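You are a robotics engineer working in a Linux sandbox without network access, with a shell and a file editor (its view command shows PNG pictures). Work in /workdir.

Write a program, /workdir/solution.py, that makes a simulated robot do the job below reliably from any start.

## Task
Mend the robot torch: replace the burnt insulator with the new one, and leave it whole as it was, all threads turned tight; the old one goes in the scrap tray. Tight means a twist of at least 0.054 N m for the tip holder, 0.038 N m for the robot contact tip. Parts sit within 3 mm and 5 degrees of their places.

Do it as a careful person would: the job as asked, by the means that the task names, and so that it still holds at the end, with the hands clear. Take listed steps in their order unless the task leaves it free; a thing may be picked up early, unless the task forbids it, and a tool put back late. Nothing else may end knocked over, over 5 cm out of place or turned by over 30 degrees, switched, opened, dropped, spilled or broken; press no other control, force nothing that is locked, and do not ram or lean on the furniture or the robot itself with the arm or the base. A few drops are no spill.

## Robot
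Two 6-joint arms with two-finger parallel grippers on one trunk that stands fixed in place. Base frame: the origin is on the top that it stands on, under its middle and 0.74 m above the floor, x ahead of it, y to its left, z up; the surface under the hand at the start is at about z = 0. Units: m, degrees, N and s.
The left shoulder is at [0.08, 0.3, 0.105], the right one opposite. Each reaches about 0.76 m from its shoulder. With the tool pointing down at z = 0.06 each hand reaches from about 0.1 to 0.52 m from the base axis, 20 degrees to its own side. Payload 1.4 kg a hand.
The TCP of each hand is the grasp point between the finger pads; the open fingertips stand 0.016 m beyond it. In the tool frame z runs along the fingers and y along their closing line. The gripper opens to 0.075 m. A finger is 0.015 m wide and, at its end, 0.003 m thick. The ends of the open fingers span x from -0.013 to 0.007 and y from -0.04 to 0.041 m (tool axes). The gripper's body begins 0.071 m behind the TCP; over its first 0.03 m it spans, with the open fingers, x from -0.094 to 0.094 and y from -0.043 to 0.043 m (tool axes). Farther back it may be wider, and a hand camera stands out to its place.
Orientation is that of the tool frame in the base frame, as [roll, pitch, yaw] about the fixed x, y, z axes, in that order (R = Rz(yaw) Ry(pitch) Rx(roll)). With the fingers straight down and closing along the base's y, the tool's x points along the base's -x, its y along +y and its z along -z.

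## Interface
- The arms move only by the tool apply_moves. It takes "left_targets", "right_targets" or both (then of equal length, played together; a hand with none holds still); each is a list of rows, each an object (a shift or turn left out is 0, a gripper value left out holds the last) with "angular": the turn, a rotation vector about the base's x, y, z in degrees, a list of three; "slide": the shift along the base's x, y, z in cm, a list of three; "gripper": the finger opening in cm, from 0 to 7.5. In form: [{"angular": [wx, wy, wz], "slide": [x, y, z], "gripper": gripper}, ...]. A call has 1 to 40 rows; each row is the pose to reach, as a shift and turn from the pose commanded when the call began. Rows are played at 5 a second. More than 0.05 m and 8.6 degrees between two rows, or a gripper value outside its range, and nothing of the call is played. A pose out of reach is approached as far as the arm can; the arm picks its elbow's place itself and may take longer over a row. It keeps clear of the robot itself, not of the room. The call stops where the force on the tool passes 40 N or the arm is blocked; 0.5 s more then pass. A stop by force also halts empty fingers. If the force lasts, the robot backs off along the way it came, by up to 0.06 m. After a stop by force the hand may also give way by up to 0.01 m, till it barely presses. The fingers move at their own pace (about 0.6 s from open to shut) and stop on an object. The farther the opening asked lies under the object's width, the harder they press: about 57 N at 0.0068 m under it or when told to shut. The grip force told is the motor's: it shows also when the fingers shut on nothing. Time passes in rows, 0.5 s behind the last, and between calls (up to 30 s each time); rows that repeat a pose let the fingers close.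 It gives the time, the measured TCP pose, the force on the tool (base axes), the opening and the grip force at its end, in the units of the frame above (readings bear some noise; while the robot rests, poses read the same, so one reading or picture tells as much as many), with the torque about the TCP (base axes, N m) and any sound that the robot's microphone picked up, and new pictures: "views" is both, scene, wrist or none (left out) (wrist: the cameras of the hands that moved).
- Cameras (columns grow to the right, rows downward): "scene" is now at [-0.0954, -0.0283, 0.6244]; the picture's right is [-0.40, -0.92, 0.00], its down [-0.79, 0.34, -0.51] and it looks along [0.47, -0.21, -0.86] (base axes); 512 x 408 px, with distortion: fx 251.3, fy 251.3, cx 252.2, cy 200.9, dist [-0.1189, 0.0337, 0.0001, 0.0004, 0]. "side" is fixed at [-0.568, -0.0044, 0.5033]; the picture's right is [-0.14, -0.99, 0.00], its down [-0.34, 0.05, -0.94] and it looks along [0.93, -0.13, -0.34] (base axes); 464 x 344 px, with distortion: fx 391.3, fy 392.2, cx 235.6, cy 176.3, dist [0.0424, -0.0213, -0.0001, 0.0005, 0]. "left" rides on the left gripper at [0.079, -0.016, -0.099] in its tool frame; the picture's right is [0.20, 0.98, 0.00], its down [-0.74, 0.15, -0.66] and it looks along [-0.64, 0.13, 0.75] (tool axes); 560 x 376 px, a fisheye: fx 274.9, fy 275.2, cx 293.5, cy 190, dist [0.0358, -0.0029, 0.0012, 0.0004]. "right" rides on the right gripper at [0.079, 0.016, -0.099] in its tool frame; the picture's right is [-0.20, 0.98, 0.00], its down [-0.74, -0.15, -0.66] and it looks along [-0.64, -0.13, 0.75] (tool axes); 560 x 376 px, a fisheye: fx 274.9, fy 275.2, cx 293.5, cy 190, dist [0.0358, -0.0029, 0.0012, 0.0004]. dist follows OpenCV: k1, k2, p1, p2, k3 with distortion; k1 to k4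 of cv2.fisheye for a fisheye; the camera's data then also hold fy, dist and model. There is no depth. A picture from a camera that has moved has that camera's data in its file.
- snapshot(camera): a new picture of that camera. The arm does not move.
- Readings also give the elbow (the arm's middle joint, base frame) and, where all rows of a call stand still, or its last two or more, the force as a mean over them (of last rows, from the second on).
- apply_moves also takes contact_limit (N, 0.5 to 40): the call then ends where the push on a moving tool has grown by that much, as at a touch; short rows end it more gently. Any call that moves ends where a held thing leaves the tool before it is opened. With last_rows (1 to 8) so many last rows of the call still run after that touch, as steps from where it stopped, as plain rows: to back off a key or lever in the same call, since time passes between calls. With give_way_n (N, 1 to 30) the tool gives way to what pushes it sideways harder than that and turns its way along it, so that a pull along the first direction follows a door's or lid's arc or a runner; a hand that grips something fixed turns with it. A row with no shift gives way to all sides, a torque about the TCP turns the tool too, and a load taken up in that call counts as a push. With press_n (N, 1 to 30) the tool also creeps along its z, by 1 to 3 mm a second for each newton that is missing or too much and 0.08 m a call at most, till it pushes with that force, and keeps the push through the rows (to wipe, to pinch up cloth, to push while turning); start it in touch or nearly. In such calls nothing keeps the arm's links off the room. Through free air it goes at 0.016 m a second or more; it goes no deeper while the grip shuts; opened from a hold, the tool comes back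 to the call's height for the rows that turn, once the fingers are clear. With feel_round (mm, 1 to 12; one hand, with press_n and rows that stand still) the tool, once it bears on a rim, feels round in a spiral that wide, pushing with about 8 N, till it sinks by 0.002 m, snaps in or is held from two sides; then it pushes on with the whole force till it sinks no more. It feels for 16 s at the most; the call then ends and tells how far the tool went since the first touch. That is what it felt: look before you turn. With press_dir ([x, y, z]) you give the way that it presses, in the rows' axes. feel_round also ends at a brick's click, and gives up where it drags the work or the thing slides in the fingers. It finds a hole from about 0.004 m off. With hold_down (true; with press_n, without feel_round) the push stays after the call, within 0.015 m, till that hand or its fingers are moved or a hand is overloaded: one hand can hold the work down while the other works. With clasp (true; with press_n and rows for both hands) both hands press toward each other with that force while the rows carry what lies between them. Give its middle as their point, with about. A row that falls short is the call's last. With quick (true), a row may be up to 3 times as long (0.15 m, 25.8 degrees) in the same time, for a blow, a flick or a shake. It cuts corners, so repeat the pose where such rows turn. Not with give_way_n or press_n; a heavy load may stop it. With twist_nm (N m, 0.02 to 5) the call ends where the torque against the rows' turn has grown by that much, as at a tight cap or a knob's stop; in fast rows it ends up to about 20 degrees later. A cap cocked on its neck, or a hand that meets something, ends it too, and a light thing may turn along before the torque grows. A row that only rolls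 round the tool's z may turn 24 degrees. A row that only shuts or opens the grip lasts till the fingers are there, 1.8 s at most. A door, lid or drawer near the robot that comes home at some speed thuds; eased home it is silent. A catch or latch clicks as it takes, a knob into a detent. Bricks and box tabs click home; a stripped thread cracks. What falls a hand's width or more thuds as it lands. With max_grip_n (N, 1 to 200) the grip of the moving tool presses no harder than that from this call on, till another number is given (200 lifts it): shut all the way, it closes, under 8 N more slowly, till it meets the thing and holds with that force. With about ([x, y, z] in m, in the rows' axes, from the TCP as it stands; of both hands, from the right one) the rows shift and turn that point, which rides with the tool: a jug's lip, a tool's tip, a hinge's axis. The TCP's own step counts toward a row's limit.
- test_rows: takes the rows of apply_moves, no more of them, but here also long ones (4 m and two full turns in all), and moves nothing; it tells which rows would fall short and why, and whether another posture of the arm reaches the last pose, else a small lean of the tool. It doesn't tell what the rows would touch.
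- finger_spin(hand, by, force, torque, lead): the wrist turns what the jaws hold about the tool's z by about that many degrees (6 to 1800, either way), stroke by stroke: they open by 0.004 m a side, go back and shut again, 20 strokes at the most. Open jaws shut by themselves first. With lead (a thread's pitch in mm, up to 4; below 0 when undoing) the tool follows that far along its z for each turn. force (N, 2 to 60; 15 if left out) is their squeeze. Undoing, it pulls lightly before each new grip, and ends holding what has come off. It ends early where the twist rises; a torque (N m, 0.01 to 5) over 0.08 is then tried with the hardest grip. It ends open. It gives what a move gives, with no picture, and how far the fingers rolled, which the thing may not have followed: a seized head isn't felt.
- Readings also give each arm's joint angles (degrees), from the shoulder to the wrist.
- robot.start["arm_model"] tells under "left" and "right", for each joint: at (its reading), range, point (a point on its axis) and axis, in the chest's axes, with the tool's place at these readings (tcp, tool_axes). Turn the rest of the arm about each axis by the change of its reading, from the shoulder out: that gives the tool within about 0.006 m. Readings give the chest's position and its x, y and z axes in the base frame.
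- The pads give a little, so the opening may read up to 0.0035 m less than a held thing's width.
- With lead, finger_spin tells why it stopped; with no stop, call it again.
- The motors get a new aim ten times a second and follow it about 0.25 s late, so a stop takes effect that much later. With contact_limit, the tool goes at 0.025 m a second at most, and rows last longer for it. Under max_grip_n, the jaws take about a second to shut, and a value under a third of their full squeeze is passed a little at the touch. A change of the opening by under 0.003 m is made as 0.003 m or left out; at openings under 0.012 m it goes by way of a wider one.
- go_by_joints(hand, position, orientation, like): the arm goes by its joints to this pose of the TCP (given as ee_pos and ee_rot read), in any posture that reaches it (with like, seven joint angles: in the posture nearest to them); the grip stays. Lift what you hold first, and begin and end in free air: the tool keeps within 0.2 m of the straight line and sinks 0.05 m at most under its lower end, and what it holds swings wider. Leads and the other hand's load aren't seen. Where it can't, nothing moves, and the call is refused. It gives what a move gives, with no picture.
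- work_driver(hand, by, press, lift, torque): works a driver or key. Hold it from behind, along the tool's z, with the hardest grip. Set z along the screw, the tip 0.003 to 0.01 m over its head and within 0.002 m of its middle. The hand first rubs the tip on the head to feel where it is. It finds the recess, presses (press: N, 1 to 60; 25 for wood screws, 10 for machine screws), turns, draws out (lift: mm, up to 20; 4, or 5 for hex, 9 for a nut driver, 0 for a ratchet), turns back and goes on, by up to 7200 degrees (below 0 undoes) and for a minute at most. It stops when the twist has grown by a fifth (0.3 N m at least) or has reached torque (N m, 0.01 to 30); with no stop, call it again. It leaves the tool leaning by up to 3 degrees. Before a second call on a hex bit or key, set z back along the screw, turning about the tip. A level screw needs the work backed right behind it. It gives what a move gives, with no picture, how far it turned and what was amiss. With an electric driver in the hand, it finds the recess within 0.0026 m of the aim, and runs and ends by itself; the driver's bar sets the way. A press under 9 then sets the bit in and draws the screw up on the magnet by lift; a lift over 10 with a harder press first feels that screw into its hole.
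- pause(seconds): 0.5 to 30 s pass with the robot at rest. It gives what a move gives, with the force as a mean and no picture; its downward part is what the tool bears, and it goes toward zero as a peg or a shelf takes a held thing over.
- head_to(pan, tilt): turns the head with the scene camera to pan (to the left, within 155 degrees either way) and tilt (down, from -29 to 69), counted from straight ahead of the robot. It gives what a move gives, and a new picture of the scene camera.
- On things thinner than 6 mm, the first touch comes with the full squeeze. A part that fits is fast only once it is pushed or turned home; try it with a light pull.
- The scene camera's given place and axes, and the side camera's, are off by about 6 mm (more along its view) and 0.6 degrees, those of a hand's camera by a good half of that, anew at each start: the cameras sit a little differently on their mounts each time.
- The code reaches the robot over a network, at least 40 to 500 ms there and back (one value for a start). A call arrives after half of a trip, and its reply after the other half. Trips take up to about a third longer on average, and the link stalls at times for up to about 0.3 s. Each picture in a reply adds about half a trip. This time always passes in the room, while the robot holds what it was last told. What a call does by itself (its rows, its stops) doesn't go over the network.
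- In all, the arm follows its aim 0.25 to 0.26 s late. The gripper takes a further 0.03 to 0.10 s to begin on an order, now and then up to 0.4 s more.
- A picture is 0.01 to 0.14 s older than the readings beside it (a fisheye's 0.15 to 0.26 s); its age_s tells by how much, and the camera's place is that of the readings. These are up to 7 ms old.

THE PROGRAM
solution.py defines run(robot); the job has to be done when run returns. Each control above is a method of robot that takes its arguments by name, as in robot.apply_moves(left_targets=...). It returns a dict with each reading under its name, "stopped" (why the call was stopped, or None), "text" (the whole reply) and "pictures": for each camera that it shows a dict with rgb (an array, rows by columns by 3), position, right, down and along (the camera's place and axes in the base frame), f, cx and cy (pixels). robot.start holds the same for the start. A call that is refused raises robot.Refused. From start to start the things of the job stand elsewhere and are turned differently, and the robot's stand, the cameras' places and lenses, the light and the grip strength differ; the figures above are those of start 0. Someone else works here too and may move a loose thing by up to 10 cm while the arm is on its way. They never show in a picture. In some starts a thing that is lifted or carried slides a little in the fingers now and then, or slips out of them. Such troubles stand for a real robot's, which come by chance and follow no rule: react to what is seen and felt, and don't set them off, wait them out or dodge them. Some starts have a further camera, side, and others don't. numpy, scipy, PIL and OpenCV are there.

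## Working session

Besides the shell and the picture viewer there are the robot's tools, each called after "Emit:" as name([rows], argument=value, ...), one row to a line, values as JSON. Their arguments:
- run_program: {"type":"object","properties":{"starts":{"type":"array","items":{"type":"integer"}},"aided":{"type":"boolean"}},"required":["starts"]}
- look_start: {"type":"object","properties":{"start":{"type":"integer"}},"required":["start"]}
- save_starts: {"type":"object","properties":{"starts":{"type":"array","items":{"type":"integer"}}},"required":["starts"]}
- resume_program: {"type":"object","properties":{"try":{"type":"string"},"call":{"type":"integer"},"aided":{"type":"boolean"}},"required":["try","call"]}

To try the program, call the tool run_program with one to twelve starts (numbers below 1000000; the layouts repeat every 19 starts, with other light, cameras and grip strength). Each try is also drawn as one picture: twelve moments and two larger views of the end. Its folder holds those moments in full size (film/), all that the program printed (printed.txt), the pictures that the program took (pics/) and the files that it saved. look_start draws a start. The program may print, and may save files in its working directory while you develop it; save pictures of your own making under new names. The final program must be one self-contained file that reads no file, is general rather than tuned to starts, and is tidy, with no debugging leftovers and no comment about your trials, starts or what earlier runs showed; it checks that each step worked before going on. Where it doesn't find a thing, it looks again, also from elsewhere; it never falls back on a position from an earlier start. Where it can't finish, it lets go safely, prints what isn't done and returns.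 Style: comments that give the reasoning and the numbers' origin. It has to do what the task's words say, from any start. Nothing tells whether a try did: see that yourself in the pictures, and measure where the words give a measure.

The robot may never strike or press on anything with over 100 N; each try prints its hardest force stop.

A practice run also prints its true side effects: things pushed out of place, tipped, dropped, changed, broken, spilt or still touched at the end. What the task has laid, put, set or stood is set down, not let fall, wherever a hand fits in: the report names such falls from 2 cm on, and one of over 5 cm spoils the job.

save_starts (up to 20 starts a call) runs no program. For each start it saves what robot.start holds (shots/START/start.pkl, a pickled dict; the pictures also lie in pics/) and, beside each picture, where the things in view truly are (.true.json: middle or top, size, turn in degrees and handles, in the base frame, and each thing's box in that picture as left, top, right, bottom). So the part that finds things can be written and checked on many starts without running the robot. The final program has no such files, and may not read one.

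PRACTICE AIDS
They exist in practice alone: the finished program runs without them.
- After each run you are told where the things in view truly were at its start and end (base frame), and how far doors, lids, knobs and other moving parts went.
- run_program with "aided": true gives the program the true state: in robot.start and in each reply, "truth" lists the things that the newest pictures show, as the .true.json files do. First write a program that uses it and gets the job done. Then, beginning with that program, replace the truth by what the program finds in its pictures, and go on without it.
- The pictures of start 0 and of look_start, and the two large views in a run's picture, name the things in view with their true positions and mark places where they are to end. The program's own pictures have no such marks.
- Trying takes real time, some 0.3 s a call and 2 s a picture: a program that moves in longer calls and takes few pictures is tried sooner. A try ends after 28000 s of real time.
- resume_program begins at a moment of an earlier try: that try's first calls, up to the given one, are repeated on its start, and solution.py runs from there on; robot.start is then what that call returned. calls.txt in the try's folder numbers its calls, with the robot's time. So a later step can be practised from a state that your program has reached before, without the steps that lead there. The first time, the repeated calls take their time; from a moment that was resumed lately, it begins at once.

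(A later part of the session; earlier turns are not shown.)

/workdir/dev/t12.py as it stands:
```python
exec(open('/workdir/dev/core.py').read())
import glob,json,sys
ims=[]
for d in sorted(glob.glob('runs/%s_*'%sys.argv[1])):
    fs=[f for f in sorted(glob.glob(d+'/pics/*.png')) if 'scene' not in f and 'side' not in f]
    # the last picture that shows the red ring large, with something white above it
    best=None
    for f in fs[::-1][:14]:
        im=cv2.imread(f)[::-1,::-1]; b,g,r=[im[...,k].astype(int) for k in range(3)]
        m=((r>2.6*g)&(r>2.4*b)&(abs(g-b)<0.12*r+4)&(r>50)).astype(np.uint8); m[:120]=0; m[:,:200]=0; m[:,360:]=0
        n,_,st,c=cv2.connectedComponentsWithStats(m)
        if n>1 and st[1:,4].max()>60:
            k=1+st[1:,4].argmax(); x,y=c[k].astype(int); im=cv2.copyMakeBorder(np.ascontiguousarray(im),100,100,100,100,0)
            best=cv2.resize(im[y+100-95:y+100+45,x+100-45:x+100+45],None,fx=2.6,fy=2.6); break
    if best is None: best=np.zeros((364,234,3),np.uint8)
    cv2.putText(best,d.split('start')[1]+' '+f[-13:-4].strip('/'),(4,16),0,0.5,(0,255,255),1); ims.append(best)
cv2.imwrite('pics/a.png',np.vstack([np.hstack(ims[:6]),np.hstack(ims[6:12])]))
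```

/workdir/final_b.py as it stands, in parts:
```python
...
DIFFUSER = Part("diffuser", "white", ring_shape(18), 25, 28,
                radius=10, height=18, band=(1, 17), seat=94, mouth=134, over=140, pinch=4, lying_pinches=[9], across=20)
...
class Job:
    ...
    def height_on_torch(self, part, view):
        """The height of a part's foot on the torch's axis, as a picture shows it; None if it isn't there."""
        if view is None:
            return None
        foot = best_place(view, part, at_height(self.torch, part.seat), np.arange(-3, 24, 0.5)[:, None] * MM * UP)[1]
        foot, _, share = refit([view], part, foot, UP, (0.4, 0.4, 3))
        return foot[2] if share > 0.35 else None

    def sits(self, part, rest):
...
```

```bash
cd /workdir && python3 - <<'E'
p='src/g_job.py'
s=open(p).read()
old="""        return foot[2] if share > 0.35 else None
"""
new="""        # The white diffuser's outline is faint against the table: about half of it is found, none if it is missing.
        return foot[2] if share > (0.25 if part is DIFFUSER else 0.35) else None
"""
assert s.count(old)==1
open(p,'w').write(s.replace(old,new))
E
python3 dev/build.py && awk 'length>120' solution.py | wc -l && python3 -c "import ast;ast.parse(open('solution.py').read())" && diff final_b.py solution.py; grep -nE "open\(|pickle|truth|import " solution.py; sed -n 1,250p src/a_geom.py
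```

```text
0
1447c1447,1448
<         return foot[2] if share > 0.35 else None
---
>         # The white diffuser's outline is faint against the table: about half of it is found, none if it is missing.
>         return foot[2] if share > (0.25 if part is DIFFUSER else 0.35) else None
17:import copy
18:import itertools
20:import cv2
21:import numpy as np
22:from scipy.ndimage import binary_erosion, distance_transform_edt, gaussian_filter1d, map_coordinates
23:from scipy.spatial import cKDTree
24:from scipy.spatial.transform import Rotation
"""Mend the robot torch: swap its burnt insulator for the new one, and build it up again.

The torch stands upright in its clamp. From the top down it bears the nozzle (a snap fit), the gas
diffuser (a light push fit), the tip holder with the contact tip in it (threaded) and the insulator,
which sits loose on the torch's stub. The arm on the torch's side does the whole job:

1. The parts fit with half a millimetre to spare, but the arm's readings are off by millimetres and
   degrees. So the hand's camera first pictures the room from twelve poses, and the joints' offsets
   and the camera's mount are worked out from these pictures.
2. The parts come off one by one and are stood on bare table. The tip stays in its holder.
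3. The burnt insulator goes in the tray, the new one on the stub, and the rest goes back on.

Parts are found by their colour and outline. Each is looked at before it is taken, while it is held
and after it is let go; a step that goes astray is begun anew from how things then stand.
Lengths are in m (MM converts), angles in degrees. A part's foot is the middle of its lower end.
"""
import copy
import itertools

import cv2
import numpy as np
from scipy.ndimage import binary_erosion, distance_transform_edt, gaussian_filter1d, map_coordinates
from scipy.spatial import cKDTree
from scipy.spatial.transform import Rotation

MM = 0.001
UP = np.array([0.0, 0.0, 1.0])


class Trouble(Exception):
    """A step did not work out; the message says which."""


class Astray(Trouble):
    """A part is not where it should be, in the fingers or on its place. The step can be tried again."""


class Blocked(Astray):
    """The hand could not do its work in the pose chosen, so the next try prefers another."""


# ---------------------------------------------------------------- geometry

def turn(degrees):
    """Rotation matrices of rotation vectors in degrees."""
    return Rotation.from_rotvec(np.array(degrees, float), degrees=True).as_matrix()


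def turn_of(matrix):
    return Rotation.from_matrix(matrix).as_rotvec(degrees=True)


def unit(v):
    v = np.asarray(v, float)
    return v / (np.linalg.norm(v, axis=-1, keepdims=True) + 1e-12)


def norm(v):
    return float(np.linalg.norm(v))


def heading(degrees):
    return np.array([np.cos(np.radians(degrees)), np.sin(np.radians(degrees)), 0.0])


def bearing(v):
    return float(np.degrees(np.arctan2(v[1], v[0])))


def angle_between(a, b):
    return float(np.degrees(np.arccos(np.clip(unit(a) @ unit(b), -1, 1))))


def wrap(degrees):
    return (degrees + 180.0) % 360.0 - 180.0


def at_height(point, z):
    return np.array([point[0], point[1], z])


def tool_axes(yaw, lean=0.0, toward=None):
    """Fingers down, the camera looking along `yaw`; then leant so the tips point out along `toward`."""
    toward = yaw if toward is None else toward
    return turn(heading(toward - 90) * lean) @ turn(UP * yaw) @ np.diag([-1.0, 1.0, -1.0])


class Chain:
    """An arm's nominal kinematics over its six real joints (the model's third one is a dummy)."""

    JOINTS = [0, 1, 3, 4, 5, 6]

    def __init__(self, start, side):
        model = start["arm_model"][side]
        chest, axes = np.array(start["chest position"]), np.array(start["chest axes"]).T
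        self.home = np.array(model["at"])[self.JOINTS]
        self.low, self.high = np.array(model["range"])[self.JOINTS].T
        self.points = chest + np.array(model["point"])[self.JOINTS] @ axes.T
        self.axes = unit(np.array(model["axis"])[self.JOINTS] @ axes.T)
        self.tcp = chest + axes @ model["tcp"]
        self.tool = Rotation.from_matrix(axes @ np.array(model["tool_axes"]).T).as_matrix()
        self.shift(np.eye(3), np.zeros(3))

    def shift(self, R, t):
        """Turn and shift the whole arm."""
        self.points, self.axes = self.points @ R.T + t, self.axes @ R.T
        self.tcp, self.tool = R @ self.tcp + t, R @ self.tool
        self.foot = at_height(self.points[0], 0.0)
        self._cross = np.array([np.cross(np.eye(3), a) for a in self.axes])

    def frames(self, q):
        """TCP, tool axes, and a point and the axis of each joint, for rows of joint angles."""
        a = np.radians(np.atleast_2d(q) - self.home)[:, :, None, None]
        steps = np.eye(3) + np.sin(a) * self._cross + (1 - np.cos(a)) * (self._cross @ self._cross)
        R, t = np.tile(np.eye(3), (len(a), 1, 1)), np.zeros((len(a), 3))
        points, axes = [], []
        for k in range(6):
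            points.append(R @ self.points[k] + t)
            axes.append(R @ self.axes[k])
            R = R @ steps[:, k]
            t = points[-1] - R @ self.points[k]
        return R @ self.tcp + t, R @ self.tool, np.stack(points, 1), np.stack(axes, 1)

    def pose(self, q):
        p, R, _, _ = self.frames(q)
        return (p[0], R[0]) if np.ndim(q) == 1 else (p, R)

    def jacobian(self, q):
        """Shift (m) and turn (rad) of the tool per degree of each joint."""
        p, R, points, axes = self.frames(q)
        J = np.concatenate([np.cross(axes, p[:, None] - points), axes], 2).transpose(0, 2, 1)
        return p, R, np.radians(J)

    def solve(self, p, R, seed=None):
        """Joint angles for rows of poses (Newton's method); NaN where there is no solution."""
        p = np.atleast_2d(p)
        R = np.broadcast_to(R, (len(p), 3, 3))
        if seed is None:
            # The elbow-up posture, swung toward the target and rolled like it.
            q = np.tile([0.0, 5.0, 100.0, 60.0, 90.0, 0.0], (len(p), 1))
            out = p - self.foot
            swing = np.degrees(np.arctan2(out[:, 1], out[:, 0]))
            yaw = np.degrees(np.arctan2(-R[:, 0, 1], R[:, 1, 1]))
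            q[:, 0] = swing * np.sign(self.axes[0, 2])
            q[:, 5] = wrap(yaw - swing) * -np.sign(self.axes[5] @ self.tool[:, 2])
        else:
            q = np.array(np.broadcast_to(seed, (len(p), 6)), float)
        for _ in range(25):
            now_p, now_R, J = self.jacobian(q)
            miss = np.c_[p - now_p, np.radians(turn_of(R @ now_R.transpose(0, 2, 1)))]
            solved = np.abs(miss).max(1) < 1e-6
            if solved.all():
                break
            Jt = J.transpose(0, 2, 1)
            step = np.linalg.solve(Jt @ J + 1e-10 * np.eye(6), Jt @ miss[:, :, None])[:, :, 0]
            q += step * np.minimum(1, 20 / (np.abs(step).max(1, keepdims=True) + 1e-9))
        q[~solved] = np.nan
        return q


class View:
    """One picture with its lens and its camera's pose (columns of R: right, down, along)."""

    def __init__(self, picture):
        self.rgb = np.asarray(picture["rgb"])
        self.focal = np.array([picture["f"], picture.get("fy", picture["f"])], float)
        self.centre = np.array([picture["cx"], picture["cy"]], float)
        self.dist = np.r_[picture.get("dist", []), np.zeros(5)][:5]
        self.fisheye = picture.get("model") == "fisheye"
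        self.hidden = self.carried = np.zeros(self.rgb.shape[:2], bool)  # where the hand and its load are in the way
        self.p = np.array(picture["position"], float)
        self.R = Rotation.from_matrix(np.array([picture[k] for k in ("right", "down", "along")]).T).as_matrix()

    def _spread(self, angle):
        s, k = angle * angle, self.dist
        return 1 + s * (k[0] + s * (k[1] + s * (k[2] + s * k[3])))

    def _bend(self, xy):
        k1, k2, p1, p2, k3 = self.dist
        x, y = xy[..., 0], xy[..., 1]
        s = x * x + y * y
        radial = 1 + s * (k1 + s * (k2 + s * k3))
        return np.stack([x * radial + 2 * p1 * x * y + p2 * (s + 2 * x * x),
                         y * radial + 2 * p2 * x * y + p1 * (s + 2 * y * y)], -1)

    def lens(self, local):
        """Pixels of points given in the camera's axes."""
        if self.fisheye:
            r = np.hypot(local[..., 0], local[..., 1]) + 1e-12
            angle = np.arctan2(r, local[..., 2])
            return self.centre + self.focal * local[..., :2] * (angle * self._spread(angle) / r)[..., None]
        # The model holds within the picture; far outside it, it is only kept from growing without bounds.
        return self.centre + self.focal * self._bend(np.clip(local[..., :2] / np.maximum(local[..., 2:], 1e-3), -3, 3))

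    def pixels(self, points):
        return self.lens((np.asarray(points, float) - self.p) @ self.R)

    def local_rays(self, pixels):
        seen = (np.asarray(pixels, float) - self.centre) / self.focal
        if self.fisheye:
            r = np.linalg.norm(seen, axis=-1, keepdims=True) + 1e-12
            angle = r
            for _ in range(8):
                angle = r / self._spread(angle)
            return np.concatenate([seen * np.sin(angle) / r, np.cos(angle)], -1)
        xy = seen
        for _ in range(20):
            xy = xy + seen - self._bend(xy)
        return unit(np.concatenate([xy, np.ones_like(xy[..., :1])], -1))

    def rays(self, pixels):
        return self.local_rays(pixels) @ self.R.T

    def on_plane(self, pixels, z):
        """Where the rays of these pixels meet the level z."""
        rays = self.rays(pixels)
        return self.p + rays * (z - self.p[2]) / np.minimum(rays[..., 2:], -1e-3)

    def shows(self, pixels, margin=3):
        """Inside the picture and, in a fisheye, inside its image circle (about 290 px across from the middle)."""
        h, w = self.rgb.shape[:2]
        u, v = pixels[..., 0], pixels[..., 1]
        inside = (u >= margin) & (v >= margin) & (u < w - margin) & (v < h - margin)
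        if self.fisheye:
            inside &= np.linalg.norm((pixels - self.centre) / self.focal, axis=-1) < 1.05
        return inside


def sample(image, pixels):
    """Bilinear values of a float image at an array of pixels; colour images give a last axis."""
    where = [pixels[..., 1], pixels[..., 0]]
    if image.ndim == 2:
        return map_coordinates(image, where, order=1, mode="nearest")
    return np.stack([map_coordinates(image[..., c], where, order=1, mode="nearest")
                     for c in range(image.shape[2])], -1)


def peak(values, offsets):
    """Place (refined by a parabola) and height of each row's maximum."""
    k = np.clip(values.argmax(1), 1, len(offsets) - 2)
    a, b, c = (values[np.arange(len(k)), k + d] for d in (-1, 0, 1))
    shift = np.clip(0.5 * (a - c) / np.minimum(a - 2 * b + c, -1e-9), -1, 1)
    return offsets[k] + shift * (offsets[1] - offsets[0]), b


def slopes(function, x, step):
    """Value and Jacobian of a vector function by forward differences."""
    value = function(x)
    return value, np.stack([(function(x + step * e) - value) / step for e in np.eye(len(x))], -1)
```

```bash
cd /workdir && cat src/b_hand.py src/f_hold.py; grep -nE "#|\"\"\"" src/c_calib.py src/d_shape.py src/e_room.py | cut -d: -f3- | cut -c1-130 | head -120
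```

```text
# ---------------------------------------------------------------- the arm

class Hand:
    """One arm, moved in terms of its true (calibrated) pose.

    The joints rest about half a degree behind their aim, on the side that they came from, so the
    aim is led by that much in each joint's direction of travel and brought back at the end. What
    they still miss by (a load, an error in the gravity balance) is learnt from move to move.
    """

    FRICTION = np.array([0.40, 0.52, 0.52, 0.42, 0.42, 0.42])  # degrees of lag, from joint readings
    PLAY = 0.12  # degrees by which the first joint's link trails its motor, from pictures
    MARGIN = 1.5  # degrees kept from the joints' ends, room for the lead
    # The camera's nominal place and axes (right, down, along) on the left gripper; the right is mirrored.
    CAMERA_AT = np.array([79.0, -16.4, -99.4]) * MM
    CAMERA_AXES = np.array([[0.2029, 0.9792, 0.0], [-0.7386, 0.1530, -0.6566], [-0.6430, 0.1332, 0.7542]]).T

    def __init__(self, robot, side):
        self.robot, self.side = robot, side
        self.motors = Chain(robot.start, side)  # as the robot reckons
        self.chain = Chain(robot.start, side)  # as it stands in the room
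        self.offset = np.zeros(6)  # true joint angles less the motors' readings
        self.mount = np.zeros(6)  # the camera's error on the gripper: mm and degrees
        self.sag = np.zeros(6)
        self.slack = 0.0  # where the first joint stands in its play, -1 to 1
        self.snapped = False  # whether a catch has been heard to take
        self.motor = None
        self._read(robot.start)
        self.aim = self.motor

    def _read(self, reply):
        """Take the readings. Pose and joints are each rounded, so both go into the motor angles."""
        get = lambda name: np.array(reply[f"{self.side}_{name}"], float)
        q = get("joint angles")[Chain.JOINTS]
        p, R, J = (a[0] for a in self.motors.jacobian(q))
        read_R = Rotation.from_euler("xyz", get("ee_rot"), degrees=True).as_matrix()
        weight = np.r_[[1 / (0.08 * MM)] * 3, [1 / np.radians(0.04)] * 3]
        miss = np.r_[get("ee_pos") - p, np.radians(turn_of(read_R @ R.T))] * weight
        A = J * weight[:, None]
        q = q + np.linalg.solve(A.T @ A + np.eye(6) / 0.04 ** 2, A.T @ miss)
        if self.motor is not None:
            self.slack = float(np.clip(self.slack + (q[0] - self.motor[0]) / self.PLAY, -1, 1))
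        self.motor = q
        self.q = q - np.eye(6)[0] * self.PLAY * self.slack
        self.force, self.torque = get("contact_force"), get("torque")
        self.width = float(get("grip_width"))
        self.snapped |= "heard: snap" in reply["text"]
        self.reply = reply

    def pose(self, q=None):
        return self.chain.pose((self.q if q is None else q) + self.offset)

    def yaw(self):
        return bearing(self.pose()[1][:, 1]) - 90

    def joints_for(self, p, R, margin=MARGIN):
        """Joint angles for rows of true poses; NaN for those out of reach."""
        q = self.chain.solve(p, R) - self.offset
        with np.errstate(invalid="ignore"):
            q[~((q > self.chain.low + margin) & (q < self.chain.high - margin)).all(1)] = np.nan
        return q

    def reaches(self, p, R):
        return bool(np.isfinite(self.joints_for(p, R)).all())

    def leant(self, p, R):
        """R, leant outward as far as the arm needs to reach p (a steep hand reaches neither high nor far).

        Where that doesn't help, the hand gives up its own lean first.
        """
        leans = turn(np.arange(0, 45, 3.0)[:, None] * heading(bearing(p - self.chain.foot) - 90))
        Rs = np.vstack([leans @ R, leans @ tool_axes(bearing(R[:, 1]) - 90)])
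        reached = np.isfinite(self.joints_for(np.tile(p, (len(Rs), 1)), Rs)[:, 0])
        return Rs[reached.argmax()]

    def camera(self, mount=None):
        """The camera's place and axes in the tool frame."""
        mount = self.mount if mount is None else mount
        flip = np.array([1.0, 1.0 if self.side == "left" else -1.0, 1.0])
        axes = Rotation.from_matrix(flip[:, None] * self.CAMERA_AXES * flip[[1, 0, 2]]).as_matrix()
        return self.CAMERA_AT * flip + mount[:3] * MM, turn(mount[3:]) @ axes

    def send(self, aims, opening=None, **options):
        """Play rows of motor aims. Returns why the robot stopped them, if it did."""
        path = [self.aim]
        for aim in aims:
            (p0, p1), (R0, R1) = self.motors.pose(np.array([path[-1], aim]))
            parts = int(max(norm(p1 - p0) / 0.045, norm(turn_of(R1 @ R0.T)) / 8.3)) + 1  # a row's limits
            path += list(np.linspace(path[-1], aim, parts + 1)[1:])
        p, R = self.motors.pose(np.array(path))
        for first in range(0, len(path) - 1, 40):
            last = min(first + 40, len(path) - 1)
            rows = [{"slide": ((p[k] - p[first]) * 100).tolist(), "angular": turn_of(R[k] @ R[first].T).tolist()}
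                    for k in range(first + 1, last + 1)]
            if opening is not None:
                rows[0]["gripper"] = float(opening * 100)
            reply = self.robot.apply_moves(**{f"{self.side}_targets": rows}, **options)
            self._read(reply)
            stopped = reply["stopped"] or ("out of reach" if "out of reach" in reply["text"] else None)
            if stopped:
                self.aim = self.motor
                return stopped
            self.aim = path[last]
        return None

    def follow(self, path, free=True, **options):
        """Run along rows of joint angles, leading each joint against its friction. `free`: touching nothing."""
        lead, aims = np.zeros(6), []
        for before, q in zip(np.vstack([self.q, path]), path):
            lead = np.clip(lead + (q - before) / 0.07, -1, 1)
            aims.append(q + self.sag + lead * self.FRICTION)
        stopped = self.send(aims + [aims[-1], path[-1] + self.sag], **options)
        if free and not stopped:
            self.sag = np.clip(self.sag + 0.4 * (path[-1] - self.q) * (np.abs(lead) == 1), -1, 1)
        return stopped

    def line(self, p, R, step, start=None):
        """Joint angles along the straight way to a true pose, `step` metres a row; NaN where out of reach."""
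        p0, R0 = self.pose() if start is None else start
        spin = turn_of(R @ R0.T)
        count = int(max(norm(p - p0) / step, norm(spin) / 7.5)) + 1
        f = np.arange(1, count + 1)[:, None] / count
        return self.joints_for(p0 + f * (p - p0), turn(f * spin) @ R0, margin=-1.0)

    def move(self, p, R, step=0.015, **options):
        path = self.line(p, R, step)
        if not np.isfinite(path).all():
            raise Blocked("a pose on the way is out of the arm's reach")
        return self.follow(path, **options)

    def settle(self, p, R, point, within=0.5 * MM, tries=6):
        """Nudge the arm till a point of the tool is where this pose puts it. Each nudge scatters by about 0.7 mm."""
        for _ in range(tries):
            now_p, now_R = self.pose()
            miss = now_p - p + (now_R - R) @ point
            if norm(miss[:2]) < within and abs(miss[2]) < 2 * within and norm(turn_of(R @ now_R.T)) < 0.8:
                break
            self.move(p, R)
            within *= 1.1

    def grip(self, opening, force=None):
        options = {} if force is None else {"max_grip_n": force}
        self.send([self.aim], opening, **options)

    def look(self):
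        """A picture from the hand's camera at rest, posed by the calibrated arm."""
        self.send([self.aim], views="wrist")
        pictures = self.reply["pictures"] or self.robot.snapshot(camera=self.side)["pictures"]
        view = View(pictures[self.side])
        view.q, view.width = self.q, self.width
        self.place(view)
        return view

    def place(self, view):
        view.tool_p, view.tool_R = self.pose(view.q)
        at, axes = self.camera()
        view.p, view.R = view.tool_p + view.tool_R @ at, view.tool_R @ axes
        view.hidden = gripper_mask(view, at, axes, 1)


# ---------------------------------------------------------------- a part in the fingers

def in_tool_frame(view):
    """A hand's picture posed in the tool frame. What lies between the fingers is hidden by their fronts alone."""
    at, axes = view.tool_R.T @ (view.p - view.tool_p), view.tool_R.T @ view.R
    view = copy.copy(view)
    view.__dict__.pop("colours", None)
    view.hidden = gripper_mask(view, at, axes, 1, FINGER_HULL[FINGER_HULL[:, 0] >= 0])
    colours(view)
    view.p, view.R = at, axes
    return view


class Hold:
    """How a part sits between the fingers: its foot and its axis in the tool frame."""

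    PINCH = np.array([1.0, 0.0, 15.5]) * MM  # the middle of the fingertips' edges
    CORNER = 4.5 * MM  # how far their corners lie from it; leaning lowers one of them

    def __init__(self, part, foot, axis, sound=True):
        self.part, self.foot, self.axis = part, foot, axis
        self.sound = sound  # known well enough to put the part on the torch
        self.pinch = max((self.PINCH - foot) @ axis, 0.0)
        self.skew = turn(np.degrees(np.cross(axis, unit(axis * [1, 0, 1]))))
        upright = np.degrees(np.arctan2(-axis[0], -axis[2]))
        # The tool's lean for setting the part down. Beyond -30 or 36 degrees, each degree brings the gripper's
        # body 2.2 mm nearer the table. So the part may have to be let go tilted, or else be laid down.
        spare = self.pinch / (2.2 * MM)
        self.lean = float(np.clip(upright, -30 - spare, 36 + spare))
        if abs(upright - self.lean) > part.steady:
            self.lean = float(np.clip(upright - 90 * np.sign(upright), -28, 33))
        self.tilt = abs(upright - self.lean)
        # The height of the foot's middle when the part touches down.
        tilt = np.radians(self.tilt)
        self.lift = (part.radius * np.sin(tilt) + part.height * max(-np.cos(tilt), 0.0)) * UP

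    @classmethod
    def planned(cls, part, lean, pinch=None):
        """The hold on an upright part, with the fingertips' lowest corner `pinch` above its foot."""
        axis = tool_axes(0, lean).T @ UP
        return cls(part, cls.PINCH - axis * ((pinch or part.pinch) + cls.CORNER * abs(axis[0])), axis)

    def pose(self, foot, yaw):
        """The tool's pose that stands the part on this point."""
        R = tool_axes(yaw, self.lean) @ self.skew
        return foot - R @ self.foot, R

    def points(self):
        circle = turn(np.arange(0, 360, 60.0)[:, None] * self.axis) @ [0.0, self.part.radius, 0.0]
        return np.vstack([self.foot + self.axis * z + circle for z in np.linspace(0, self.part.height, 4)])

    def as_seen(self, view):
        """The hold that a picture from the hand shows: this very one, unless the part has moved in the fingers."""
        part, pivot = self.part, self.foot + self.axis * self.pinch
        view = in_tool_frame(view)

        def oddness(foot, axis):
            """A part slides along its axis as a rule; one picture hardly tells a swing from a sideways shift."""
            aside = norm(np.cross(pivot - foot, axis))
            return 0.004 * angle_between(axis, self.axis) + 0.015 * aside / MM

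        foot, axis, share = refit([view], part, self.foot, self.axis, (1, 0.4, 3), 3)
        if share < 0.72:
            slides = np.arange(-2 * MM, part.height - self.pinch, MM)
            moves = np.array(list(itertools.product(slides, np.arange(-3, 4) * MM)))
            guesses = []
            for swing, skew in itertools.product(range(-42, 43, 3), (-6, 0, 6) if part is NOZZLE else (0,)):
                turned = turn([skew, swing, 0]) @ self.axis
                shifts = moves @ [-turned, np.cross([0, 1, 0], turned)]
                score, place = best_place(view, part, pivot - turned * self.pinch, shifts, turned)
                guesses.append((score - oddness(place, turned), place, turned))
            guesses.sort(key=lambda guess: -guess[0])
            fits = [refit([view], part, *guess[1:], (1.5, 0.4, 3), 3) for guess in guesses[:6]]
            foot, axis, _ = max([(foot, axis, share + 0.2)] + fits, key=lambda fit: fit[2] - oddness(*fit[:2]))
        moved, swung = norm(foot + axis * self.pinch - pivot), angle_between(axis, self.axis)
        ends = [view.pixels(f + part.band[:, None] * a) for f, a in ((foot, axis), (self.foot, self.axis))]
        # On a part that has not moved, the fit is off by up to 3 mm and 4 degrees, and its ends by 5 pixels.
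        if (moved < 3.5 * MM and swung < 4.5) or np.abs(ends[0] - ends[1])[:, 1].max() < 5:
            return self
        return Hold(part, foot, axis, self.sound and moved < 6 * MM and swung < 10)


ON_HEXAGON = Hold.planned(HOLDER, 0, 12.5 * MM)  # the fingertips stay 3 mm above the insulator
ON_TIP = Hold.planned(HOLDER, 0, 45.5 * MM)
# ---------------------------------------------------------------- calibration
# A finger's outline as the hand's camera sees it, in mm: tool x, y beyond half the opening, tool z.
# Corners 0-2 run up its outer edge, 3-5 up its inner one; triangulated from pictures at several openings.
FINGER_EDGES = [(0, 1, 8), (1, 2, 14), (4, 3, 3), (5, 4, 20), (3, 0, 1)]  # from, to, samples
# The hull of a finger with the rail behind it, a little generous, for masking it in pictures.
    """Pixels along both fingers' outlines, and their outward normals."""
    """True where the hand itself hides the view of a camera with this place and these axes in the tool frame."""
    """The camera's shift on its mount, by trying all within 10 mm: dark fingers on a lighter ground."""
    """The fingers' edges as found near their expected place: pixels, normals, and which are sound."""
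    """Points of the room seen in three or more views: (view, point, pixel) of each sighting, and the points."""
        # First by the poses as read (good to some degrees), then by the pair's own epipolar geometry.
        point = eyes[0] + rays[0]  # far away, where the rays are all but parallel
    """Find the joints' offsets and the camera's mount by a bundle adjustment over the views.
    """
    noise = 0.4  # px
        # The outline's errors are mostly the model's, the same in every view, so the views share one weight.
        # The points are eliminated (Schur complement), each lightly held where it is.
# ---------------------------------------------------------------- round parts in pictures
    """A round part's edges, in mm from its foot: flanks (z0, r0, z1, r1) and rims (z, r, kind).
    """
        self.flanks = np.zeros((0, 3))  # height, radius, slope
        """Points on the edges as seen from `eye`, and the edges' directions there."""
        # A flank's outline is where its normal stands square to the line of sight.
        """Points on the edges, their pixels, and the edges' normals in the picture."""
    """The picture as lightness and two colour differences, scaled so that exposure matters little."""
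    """Which pixels lie in the picture and clear of the hand."""
    """The strongest edge within `reach` of each pixel, along its normal: offsets and strengths."""
    """How well the pictures' edges agree with the shape at each of the shifted places."""
    """Fit a shape to the pictures' edges, from a pose that is known to about `shift` and `tilt`.
    """
            # Neighbouring samples err alike, so each counts as good to a pixel rather than to a third of one.
# ---------------------------------------------------------------- the things
    """A round part of the torch. Lengths are given in mm, from pictures of the parts, and kept in m.
    """
        self.waist = self.lying_pinches[0]  # the point of its axis that lies half its width above the table
        """Foot and axis when it lies on the table, at this place and in this direction."""
        """A fit tells a lying part's slope to about 3 degrees; near the slope on a table, that is the better guess."""
# The tip stays in its holder: 9 mm of thread, a hexagon 17 across and 12 high, a neck, and the tip from 40 up.
# It is carried by the neck, where it can slide a long way before it leaves the fingers, and stood in the diffuser.
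    """Masks of a picture's colours, judged against the grey table top so that the light drops out."""
        # Measured hues: insulator 11, nozzle and tip 42 to 46, brass 70, tray 78; their richness is 0.65 and more.
                 "washed yellow": (hue > 60) & (hue < 100) & (rich > 0.4) & (r > -0.4),  # with a sheen on it
    """The mask's value at the pixels of points; False outside the picture."""
    """Patches of a colour with about this area (m2), lying on the table or in the tray: their places at height z.
    """
    """Where a part may have the middle of its colour, if that is at height z."""
    """The share of the part's visible middle that has its colour, for one foot or for rows of them."""
    colour = "pale" if part.colour == "white" else part.colour  # white is grey in the hand's shadow
    """(score, foot) of the shifted place where outline and colour agree best with the picture."""
    """fit_shape for a part; where the colour is wrong, none of the outline counts."""
    """The foot of a part that stands upright within `half` of there, at that height; None if it doesn't."""
    """(foot, axis, share of the outline found) of a part whose colour shows at this point in the last view.
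    """
            # Steps that move the part's ends by about 2 mm.
            # The more poses are tried, the better the best of them fits by chance.
    """Whether the picture shows the tray's yellow all round a point."""
    """The foot that best suits (view, foot) pairs and a height known to 0.7 mm.
    """
    """A mask of a cylinder in a picture, or of the hull of several."""
    """Each point's level distance from the nearest of one or more feet."""
    """What the hand must keep clear of: upright posts, points on tall things, and a map of the bare table."""
    LOW = 0.027  # whatever covers the table is taken to be as high as the tray,
    CLAMP, CLAMP_REACH = 0.05, 0.125  # but near the torch as high as its clamp
        self.posts = {}  # name: (foot, radius, top); a lying part has a row of feet
        """Keep the calibration's points that lie on something tall, such as the leaflet. Lone ones are mismatches."""
        """Where these pictures show the table steeply enough, it is bare if one of them says so.
        """
            # Thin grey strips are the torch's steel, not the table.
            # Shadows can't be told from dark things, so they leave the map as it is.
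            # The tray's floor is where its yellow shows at both the floor's and the rim's height, 8 mm from its walls.
        """Each point's distance from the nearest thing; 0 inside it."""
    """Points all over the hand, in its frame: fingers that widen to their rail, the body and the camera's bracket."""
```

```bash
cd /workdir && cp solution.py final_c.py && md5sum solution.py && python3 -c "
import random
random.seed(7)
lay=[0,5,6,11,12,17,18,1,2,3,4,7, 8,9,10,13,14,15,16,0,5,11,17,18]
s=[(random.randrange(100000,990000)//19)*19+l for l in lay]
print(s[:12]);print(s[12:])"
```

```text
1920d5bf094ea42937bc92b3c2849181  solution.py
[439546, 258177, 513994, 782564, 150625, 175957, 961171, 661904, 198704, 483439, 711098, 160823]
[632081, 325118, 139318, 190127, 554719, 538494, 173258, 352336, 195116, 677817, 545146, 161993]
```

Emit:
run_program(starts=[439546,258177,513994,782564,150625,175957,961171,661904,198704,483439,711098,160823])

```text
start 439546: the program ran to its end; ended at 635 s after 271 calls; force stops 0; side effects: none; picture: runs/040_start439546/film.png
truly, at the start (base frame, m): new insulator middle [0.179, -0.199, 0.006], turned -111.0 degrees; long gas nozzle middle [0.299, -0.182, 0.095], turned -45.0 degrees; scrap top [0.372, -0.351, 0.004], turned -22.0 degrees; scrap tray middle [0.372, -0.351, 0.013], turned -22.0 degrees; magnifying glass middle [0.204, 0.43, 0.009], turned -20.0 degrees; parts block middle [0.179, 0.026, 0.009], turned -72.0 degrees; leaflet middle [0.558, -0.009, 0.133], turned -56.0 degrees
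truly, at the end (base frame, m): new insulator middle [0.299, -0.182, 0.076], turned 172.0 degrees; robot contact tip middle [0.299, -0.182, 0.123], turned 132.0 degrees; long gas nozzle middle [0.299, -0.182, 0.095], turned -46.0 degrees; burnt insulator middle [0.368, -0.348, 0.01], turned -38.0 degrees; scrap top [0.372, -0.351, 0.004], turned -22.0 degrees; magnifying glass middle [0.204, 0.43, 0.009], turned -20.0 degrees; scrap tray middle [0.372, -0.351, 0.013], turned -22.0 degrees; parts block middle [0.179, 0.026, 0.009], turned -72.0 degrees; leaflet middle [0.558, -0.009, 0.133], turned -56.0 degrees
The torch is mended.

start 258177: the program ran to its end; ended at 652 s after 308 calls; force stops 0; side effects: none; picture: runs/040_start258177/film.png
truly, at the start (base frame, m): new insulator middle [0.293, 0.084, 0.006], turned -115.0 degrees; robot contact tip middle [0.313, 0.196, 0.123], turned -135.0 degrees; long gas nozzle middle [0.313, 0.196, 0.095], turned -135.0 degrees; scrap top [0.206, 0.021, 0.004], turned -126.0 degrees; parts block middle [0.515, 0.363, 0.009], turned -168.0 degrees; leaflet middle [0.569, 0.032, 0.133], turned -146.0 degrees; scrap tray middle [0.206, 0.021, 0.013], turned -126.0 degrees
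truly, at the end (base frame, m): new insulator middle [0.313, 0.196, 0.076], turned -108.0 degrees; robot contact tip middle [0.313, 0.196, 0.123], turned 48.0 degrees; long gas nozzle middle [0.313, 0.196, 0.095], turned -132.0 degrees; burnt insulator middle [0.208, 0.018, 0.01], turned -142.0 degrees; scrap top [0.206, 0.021, 0.004], turned -126.0 degrees; scrap tray middle [0.206, 0.021, 0.013], turned -126.0 degrees; leaflet middle [0.569, 0.032, 0.133], turned -146.0 degrees; parts block middle [0.515, 0.363, 0.009], turned -168.0 degrees
Trying again: the new insulator has slid in the fingers.
Trying again: the new insulator needs a better hold.
The torch is mended.

start 513994: the program ran to its end; ended at 612 s after 288 calls; force stops 0; side effects: none; picture: runs/040_start513994/film.png
truly, at the start (base frame, m): new insulator middle [0.409, 0.187, 0.006], turned -14.0 degrees; robot contact tip middle [0.384, 0.267, 0.123], turned -135.0 degrees; long gas nozzle middle [0.384, 0.267, 0.095], turned -135.0 degrees; scrap top [0.206, 0.085, 0.004], turned -147.0 degrees; scrap tray middle [0.206, 0.085, 0.013], turned -147.0 degrees; parts block middle [0.524, 0.314, 0.009], turned -153.0 degrees; leaflet middle [0.676, 0.115, 0.133], turned -123.0 degrees
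truly, at the end (base frame, m): new insulator middle [0.384, 0.266, 0.076], turned -32.0 degrees; robot contact tip middle [0.384, 0.267, 0.123], turned 44.0 degrees; long gas nozzle middle [0.384, 0.266, 0.095], turned -137.0 degrees; burnt insulator middle [0.208, 0.083, 0.01], turned 175.0 degrees; scrap top [0.206, 0.085, 0.004], turned -147.0 degrees; parts block middle [0.524, 0.314, 0.009], turned -153.0 degrees; scrap tray middle [0.206, 0.085, 0.013], turned -147.0 degrees; leaflet middle [0.676, 0.115, 0.133], turned -123.0 degrees
Trying again: the diffuser has slid in the fingers.
The torch is mended.

start 782564: the program ran to its end; ended at 666 s after 281 calls; force stops 0; side effects: none; picture: runs/040_start782564/film.png
truly, at the start (base frame, m): new insulator middle [0.226, -0.145, 0.006], turned -50.0 degrees; robot contact tip middle [0.299, -0.182, 0.123], turned -45.0 degrees; long gas nozzle middle [0.299, -0.182, 0.095], turned -45.0 degrees; scrap top [0.424, -0.428, 0.004], turned -16.0 degrees; scrap tray middle [0.424, -0.428, 0.013], turned -16.0 degrees; magnifying glass middle [0.204, 0.43, 0.009], turned -20.0 degrees; parts block middle [0.197, -0.04, 0.009], turned -61.0 degrees; leaflet middle [0.533, 0.031, 0.133], turned -38.0 degrees
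truly, at the end (base frame, m): new insulator middle [0.299, -0.182, 0.076], turned -22.0 degrees; robot contact tip middle [0.299, -0.182, 0.123], turned 133.0 degrees; long gas nozzle middle [0.299, -0.182, 0.095], turned -47.0 degrees; burnt insulator middle [0.416, -0.426, 0.01], turned -153.0 degrees; scrap top [0.424, -0.428, 0.004], turned -16.0 degrees; magnifying glass middle [0.204, 0.43, 0.009], turned -20.0 degrees; parts block middle [0.197, -0.04, 0.009], turned -61.0 degrees; leaflet middle [0.533, 0.031, 0.133], turned -38.0 degrees; scrap tray middle [0.424, -0.428, 0.013], turned -16.0 degrees
The torch is mended.

start 150625: the program ran to its end; ended at 991 s after 433 calls; force stops 0; side effects: none; picture: runs/040_start150625/film.png
truly, at the start (base frame, m): new insulator middle [0.334, 0.405, 0.006], turned -100.0 degrees; long gas nozzle middle [0.384, 0.267, 0.095], turned -135.0 degrees; scrap top [0.128, 0.102, 0.004], turned -168.0 degrees; scrap tray middle [0.128, 0.102, 0.013], turned -168.0 degrees; parts block middle [0.552, 0.334, 0.009], turned -152.0 degrees; leaflet middle [0.677, 0.117, 0.133], turned -125.0 degrees
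truly, at the end (base frame, m): new insulator middle [0.384, 0.267, 0.076], turned -135.0 degrees; robot contact tip middle [0.384, 0.267, 0.123], turned 110.0 degrees; long gas nozzle middle [0.384, 0.267, 0.095], turned -143.0 degrees; burnt insulator middle [0.129, 0.101, 0.01], turned 127.0 degrees; scrap top [0.128, 0.102, 0.004], turned -168.0 degrees; parts block middle [0.552, 0.334, 0.009], turned -152.0 degrees; leaflet middle [0.677, 0.117, 0.133], turned -125.0 degrees; scrap tray middle [0.128, 0.102, 0.013], turned -168.0 degrees
Trying again: the tip holder left the fingers.
Trying again: the tip holder is not standing.
Trying again: the tip holder is not standing.
Trying again: the tip holder is not standing.
Trying again: the tip holder needs a better hold.
Trying again: the nozzle has slid in the fingers.
Trying again: the nozzle has slid in the fingers.
Trying again: the nozzle needs a better hold.
The torch is mended.

start 175957: the program ran to its end; ended at 733 s after 318 calls; force stops 0; side effects: none; picture: runs/040_start175957/film.png
truly, at the start (base frame, m): new insulator middle [0.321, -0.26, 0.006], turned 57.0 degrees; robot contact tip middle [0.334, -0.217, 0.123], turned -45.0 degrees; long gas nozzle middle [0.334, -0.217, 0.095], turned -45.0 degrees; scrap top [0.536, -0.404, 0.004], turned -67.0 degrees; magnifying glass middle [0.239, 0.395, 0.009], turned -20.0 degrees; scrap tray middle [0.536, -0.404, 0.013], turned -67.0 degrees; parts block middle [0.293, -0.079, 0.009], turned -15.0 degrees; leaflet middle [0.574, -0.08, 0.133], turned -50.0 degrees
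truly, at the end (base frame, m): new insulator middle [0.334, -0.217, 0.076], turned 36.0 degrees; robot contact tip middle [0.334, -0.217, 0.123], turned -111.0 degrees; long gas nozzle middle [0.335, -0.217, 0.095], turned -45.0 degrees; burnt insulator middle [0.541, -0.4, 0.01], turned -27.0 degrees; scrap top [0.536, -0.404, 0.004], turned -67.0 degrees; magnifying glass middle [0.239, 0.395, 0.009], turned -20.0 degrees; parts block middle [0.293, -0.079, 0.009], turned -15.0 degrees; leaflet middle [0.574, -0.08, 0.133], turned -50.0 degrees; scrap tray middle [0.536, -0.404, 0.013], turned -67.0 degrees
Trying again: the tip holder left the fingers.
Trying again: the tip holder needs a better hold.
The torch is mended.

start 961171: the program ran to its end; ended at 596 s after 283 calls; force stops 0; side effects: none; picture: runs/040_start961171/film.png
truly, at the start (base frame, m): new insulator middle [0.432, -0.158, 0.006], turned 14.0 degrees; robot contact tip middle [0.334, -0.217, 0.123], turned -45.0 degrees; long gas nozzle middle [0.334, -0.217, 0.095], turned -45.0 degrees; scrap top [0.504, -0.285, 0.004], turned -75.0 degrees; magnifying glass middle [0.239, 0.395, 0.009], turned -20.0 degrees; scrap tray middle [0.504, -0.285, 0.013], turned -75.0 degrees; parts block middle [0.161, -0.128, 0.009], turned -56.0 degrees; leaflet middle [0.708, -0.041, 0.133], turned -44.0 degrees
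truly, at the end (base frame, m): new insulator middle [0.334, -0.218, 0.076], turned -17.0 degrees; robot contact tip middle [0.334, -0.217, 0.123], turned 132.0 degrees; long gas nozzle middle [0.335, -0.217, 0.095], turned -45.0 degrees; burnt insulator middle [0.506, -0.284, 0.01], turned -60.0 degrees; scrap top [0.504, -0.285, 0.004], turned -75.0 degrees; magnifying glass middle [0.239, 0.395, 0.009], turned -20.0 degrees; scrap tray middle [0.504, -0.285, 0.013], turned -75.0 degrees; parts block middle [0.161, -0.128, 0.009], turned -56.0 degrees; leaflet middle [0.708, -0.041, 0.133], turned -44.0 degrees
Trying again: the new insulator has been moved.
The torch is mended.

start 661904: the program ran to its end; ended at 676 s after 285 calls; force stops 0; side effects: none; picture: runs/040_start661904/film.png
truly, at the start (base frame, m): new insulator middle [0.298, 0.248, 0.006], turned 111.0 degrees; long gas nozzle middle [0.384, 0.267, 0.095], turned -135.0 degrees; scrap top [0.215, 0.157, 0.004], turned -137.0 degrees; scrap tray middle [0.215, 0.157, 0.013], turned -137.0 degrees; leaflet middle [0.654, 0.124, 0.133], turned -155.0 degrees
truly, at the end (base frame, m): new insulator middle [0.384, 0.267, 0.076], turned 13.0 degrees; robot contact tip middle [0.384, 0.267, 0.123], turned 38.0 degrees; long gas nozzle middle [0.384, 0.267, 0.095], turned -136.0 degrees; burnt insulator middle [0.217, 0.155, 0.01], turned -170.0 degrees; scrap top [0.215, 0.157, 0.004], turned -137.0 degrees; scrap tray middle [0.215, 0.157, 0.013], turned -137.0 degrees; parts block middle [0.585, 0.391, 0.009], turned -101.0 degrees; leaflet middle [0.654, 0.124, 0.133], turned -155.0 degrees
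The torch is mended.

start 198704: the program ran to its end; ended at 718 s after 284 calls; force stops 0; side effects: none; picture: runs/040_start198704/film.png
truly, at the start (base frame, m): new insulator middle [0.194, -0.192, 0.006], turned 143.0 degrees; robot contact tip middle [0.299, -0.182, 0.123], turned -45.0 degrees; long gas nozzle middle [0.299, -0.182, 0.095], turned -45.0 degrees; scrap top [0.46, -0.398, 0.004], turned -47.0 degrees; scrap tray middle [0.46, -0.398, 0.013], turned -47.0 degrees; leaflet middle [0.554, -0.094, 0.133], turned -55.0 degrees; magnifying glass middle [0.204, 0.43, 0.009], turned -20.0 degrees; parts block middle [0.192, -0.055, 0.009], turned -22.0 degrees
truly, at the end (base frame, m): new insulator middle [0.299, -0.182, 0.076], turned 70.0 degrees; robot contact tip middle [0.299, -0.182, 0.123], turned 134.0 degrees; long gas nozzle middle [0.299, -0.182, 0.095], turned 43.0 degrees; burnt insulator middle [0.459, -0.393, 0.01], turned -56.0 degrees; scrap top [0.46, -0.398, 0.004], turned -47.0 degrees; parts block middle [0.192, -0.055, 0.009], turned -22.0 degrees; leaflet middle [0.554, -0.094, 0.133], turned -55.0 degrees; magnifying glass middle [0.204, 0.43, 0.009], turned -20.0 degrees; scrap tray middle [0.46, -0.398, 0.013], turned -47.0 degrees
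Trying again: the diffuser has slid in the fingers.
The torch is mended.

start 483439: the program ran to its end; ended at 699 s after 328 calls; force stops 0; side effects: none; picture: runs/040_start483439/film.png
truly, at the start (base frame, m): new insulator middle [0.404, 0.118, 0.006], turned 137.0 degrees; long gas nozzle middle [0.384, 0.267, 0.095], turned -135.0 degrees; scrap top [0.286, -0.013, 0.004], turned -157.0 degrees; scrap tray middle [0.286, -0.013, 0.013], turned -157.0 degrees; parts block middle [0.503, 0.417, 0.009], turned -152.0 degrees; leaflet middle [0.637, 0.081, 0.133], turned -140.0 degrees
truly, at the end (base frame, m): new insulator middle [0.384, 0.267, 0.076], turned 114.0 degrees; robot contact tip middle [0.384, 0.267, 0.123], turned 39.0 degrees; long gas nozzle middle [0.384, 0.267, 0.095], turned -141.0 degrees; burnt insulator middle [0.287, -0.017, 0.01], turned 180.0 degrees; scrap top [0.286, -0.013, 0.004], turned -157.0 degrees; scrap tray middle [0.286, -0.013, 0.013], turned -157.0 degrees; parts block middle [0.503, 0.417, 0.009], turned -152.0 degrees; leaflet middle [0.637, 0.081, 0.133], turned -140.0 degrees
Trying again: the diffuser has slid in the fingers.
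Trying again: the diffuser needs a better hold.
Trying again: the nozzle has slid in the fingers.
Trying again: the nozzle needs a better hold.
Trying again: the nozzle has slid in the fingers.
The torch is mended.

start 711098: the program ran to its end; ended at 628 s after 285 calls; force stops 0; side effects: none; picture: runs/040_start711098/film.png
truly, at the start (base frame, m): new insulator middle [0.164, -0.002, 0.006], turned -40.0 degrees; long gas nozzle middle [0.299, -0.182, 0.095], turned -45.0 degrees; scrap top [0.383, -0.119, 0.004], turned -124.0 degrees; scrap tray middle [0.383, -0.119, 0.013], turned -124.0 degrees; parts block middle [0.257, 0.037, 0.009], turned -40.0 degrees; magnifying glass middle [0.204, 0.43, 0.009], turned -20.0 degrees; leaflet middle [0.617, -0.059, 0.133], turned -49.0 degrees
truly, at the end (base frame, m): new insulator middle [0.299, -0.182, 0.076], turned -83.0 degrees; robot contact tip middle [0.299, -0.182, 0.123], turned 133.0 degrees; long gas nozzle middle [0.299, -0.182, 0.095], turned -45.0 degrees; burnt insulator middle [0.379, -0.125, 0.01], turned -13.0 degrees; scrap top [0.383, -0.119, 0.004], turned -124.0 degrees; scrap tray middle [0.383, -0.119, 0.013], turned -124.0 degrees; parts block middle [0.257, 0.037, 0.009], turned -40.0 degrees; magnifying glass middle [0.204, 0.43, 0.009], turned -20.0 degrees; leaflet middle [0.617, -0.059, 0.133], turned -49.0 degrees
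The torch is mended.

start 160823: the program ran to its end; ended at 716 s after 287 calls; force stops 0; side effects: none; picture: runs/040_start160823/film.png
truly, at the start (base frame, m): new insulator middle [0.111, -0.095, 0.006], turned 81.0 degrees; robot contact tip middle [0.299, -0.182, 0.123], turned -45.0 degrees; long gas nozzle middle [0.299, -0.182, 0.095], turned -45.0 degrees; scrap top [0.417, -0.367, 0.004], turned -76.0 degrees; scrap tray middle [0.417, -0.367, 0.013], turned -76.0 degrees; magnifying glass middle [0.204, 0.43, 0.009], turned -20.0 degrees; parts block middle [0.293, -0.062, 0.009], turned -15.0 degrees; leaflet middle [0.475, 0.037, 0.133], turned -45.0 degrees
truly, at the end (base frame, m): new insulator middle [0.299, -0.182, 0.076], turned 30.0 degrees; robot contact tip middle [0.299, -0.182, 0.123], turned 133.0 degrees; long gas nozzle middle [0.299, -0.182, 0.095], turned -45.0 degrees; burnt insulator middle [0.419, -0.365, 0.01], turned -70.0 degrees; scrap top [0.417, -0.367, 0.004], turned -76.0 degrees; magnifying glass middle [0.204, 0.43, 0.009], turned -20.0 degrees; parts block middle [0.293, -0.062, 0.009], turned -15.0 degrees; scrap tray middle [0.417, -0.367, 0.013], turned -76.0 degrees; leaflet middle [0.475, 0.037, 0.133], turned -45.0 degrees
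The torch is mended.
```

```bash
cd /workdir && md5sum solution.py final_c.py && ls -d runs/04* && python3 dev/t12.py 040
```

```text
1920d5bf094ea42937bc92b3c2849181  solution.py
1920d5bf094ea42937bc92b3c2849181  final_c.py
runs/040_start150625
runs/040_start160823
runs/040_start175957
runs/040_start198704
runs/040_start258177
runs/040_start439546
runs/040_start483439
runs/040_start513994
runs/040_start661904
runs/040_start711098
runs/040_start782564
runs/040_start961171
```

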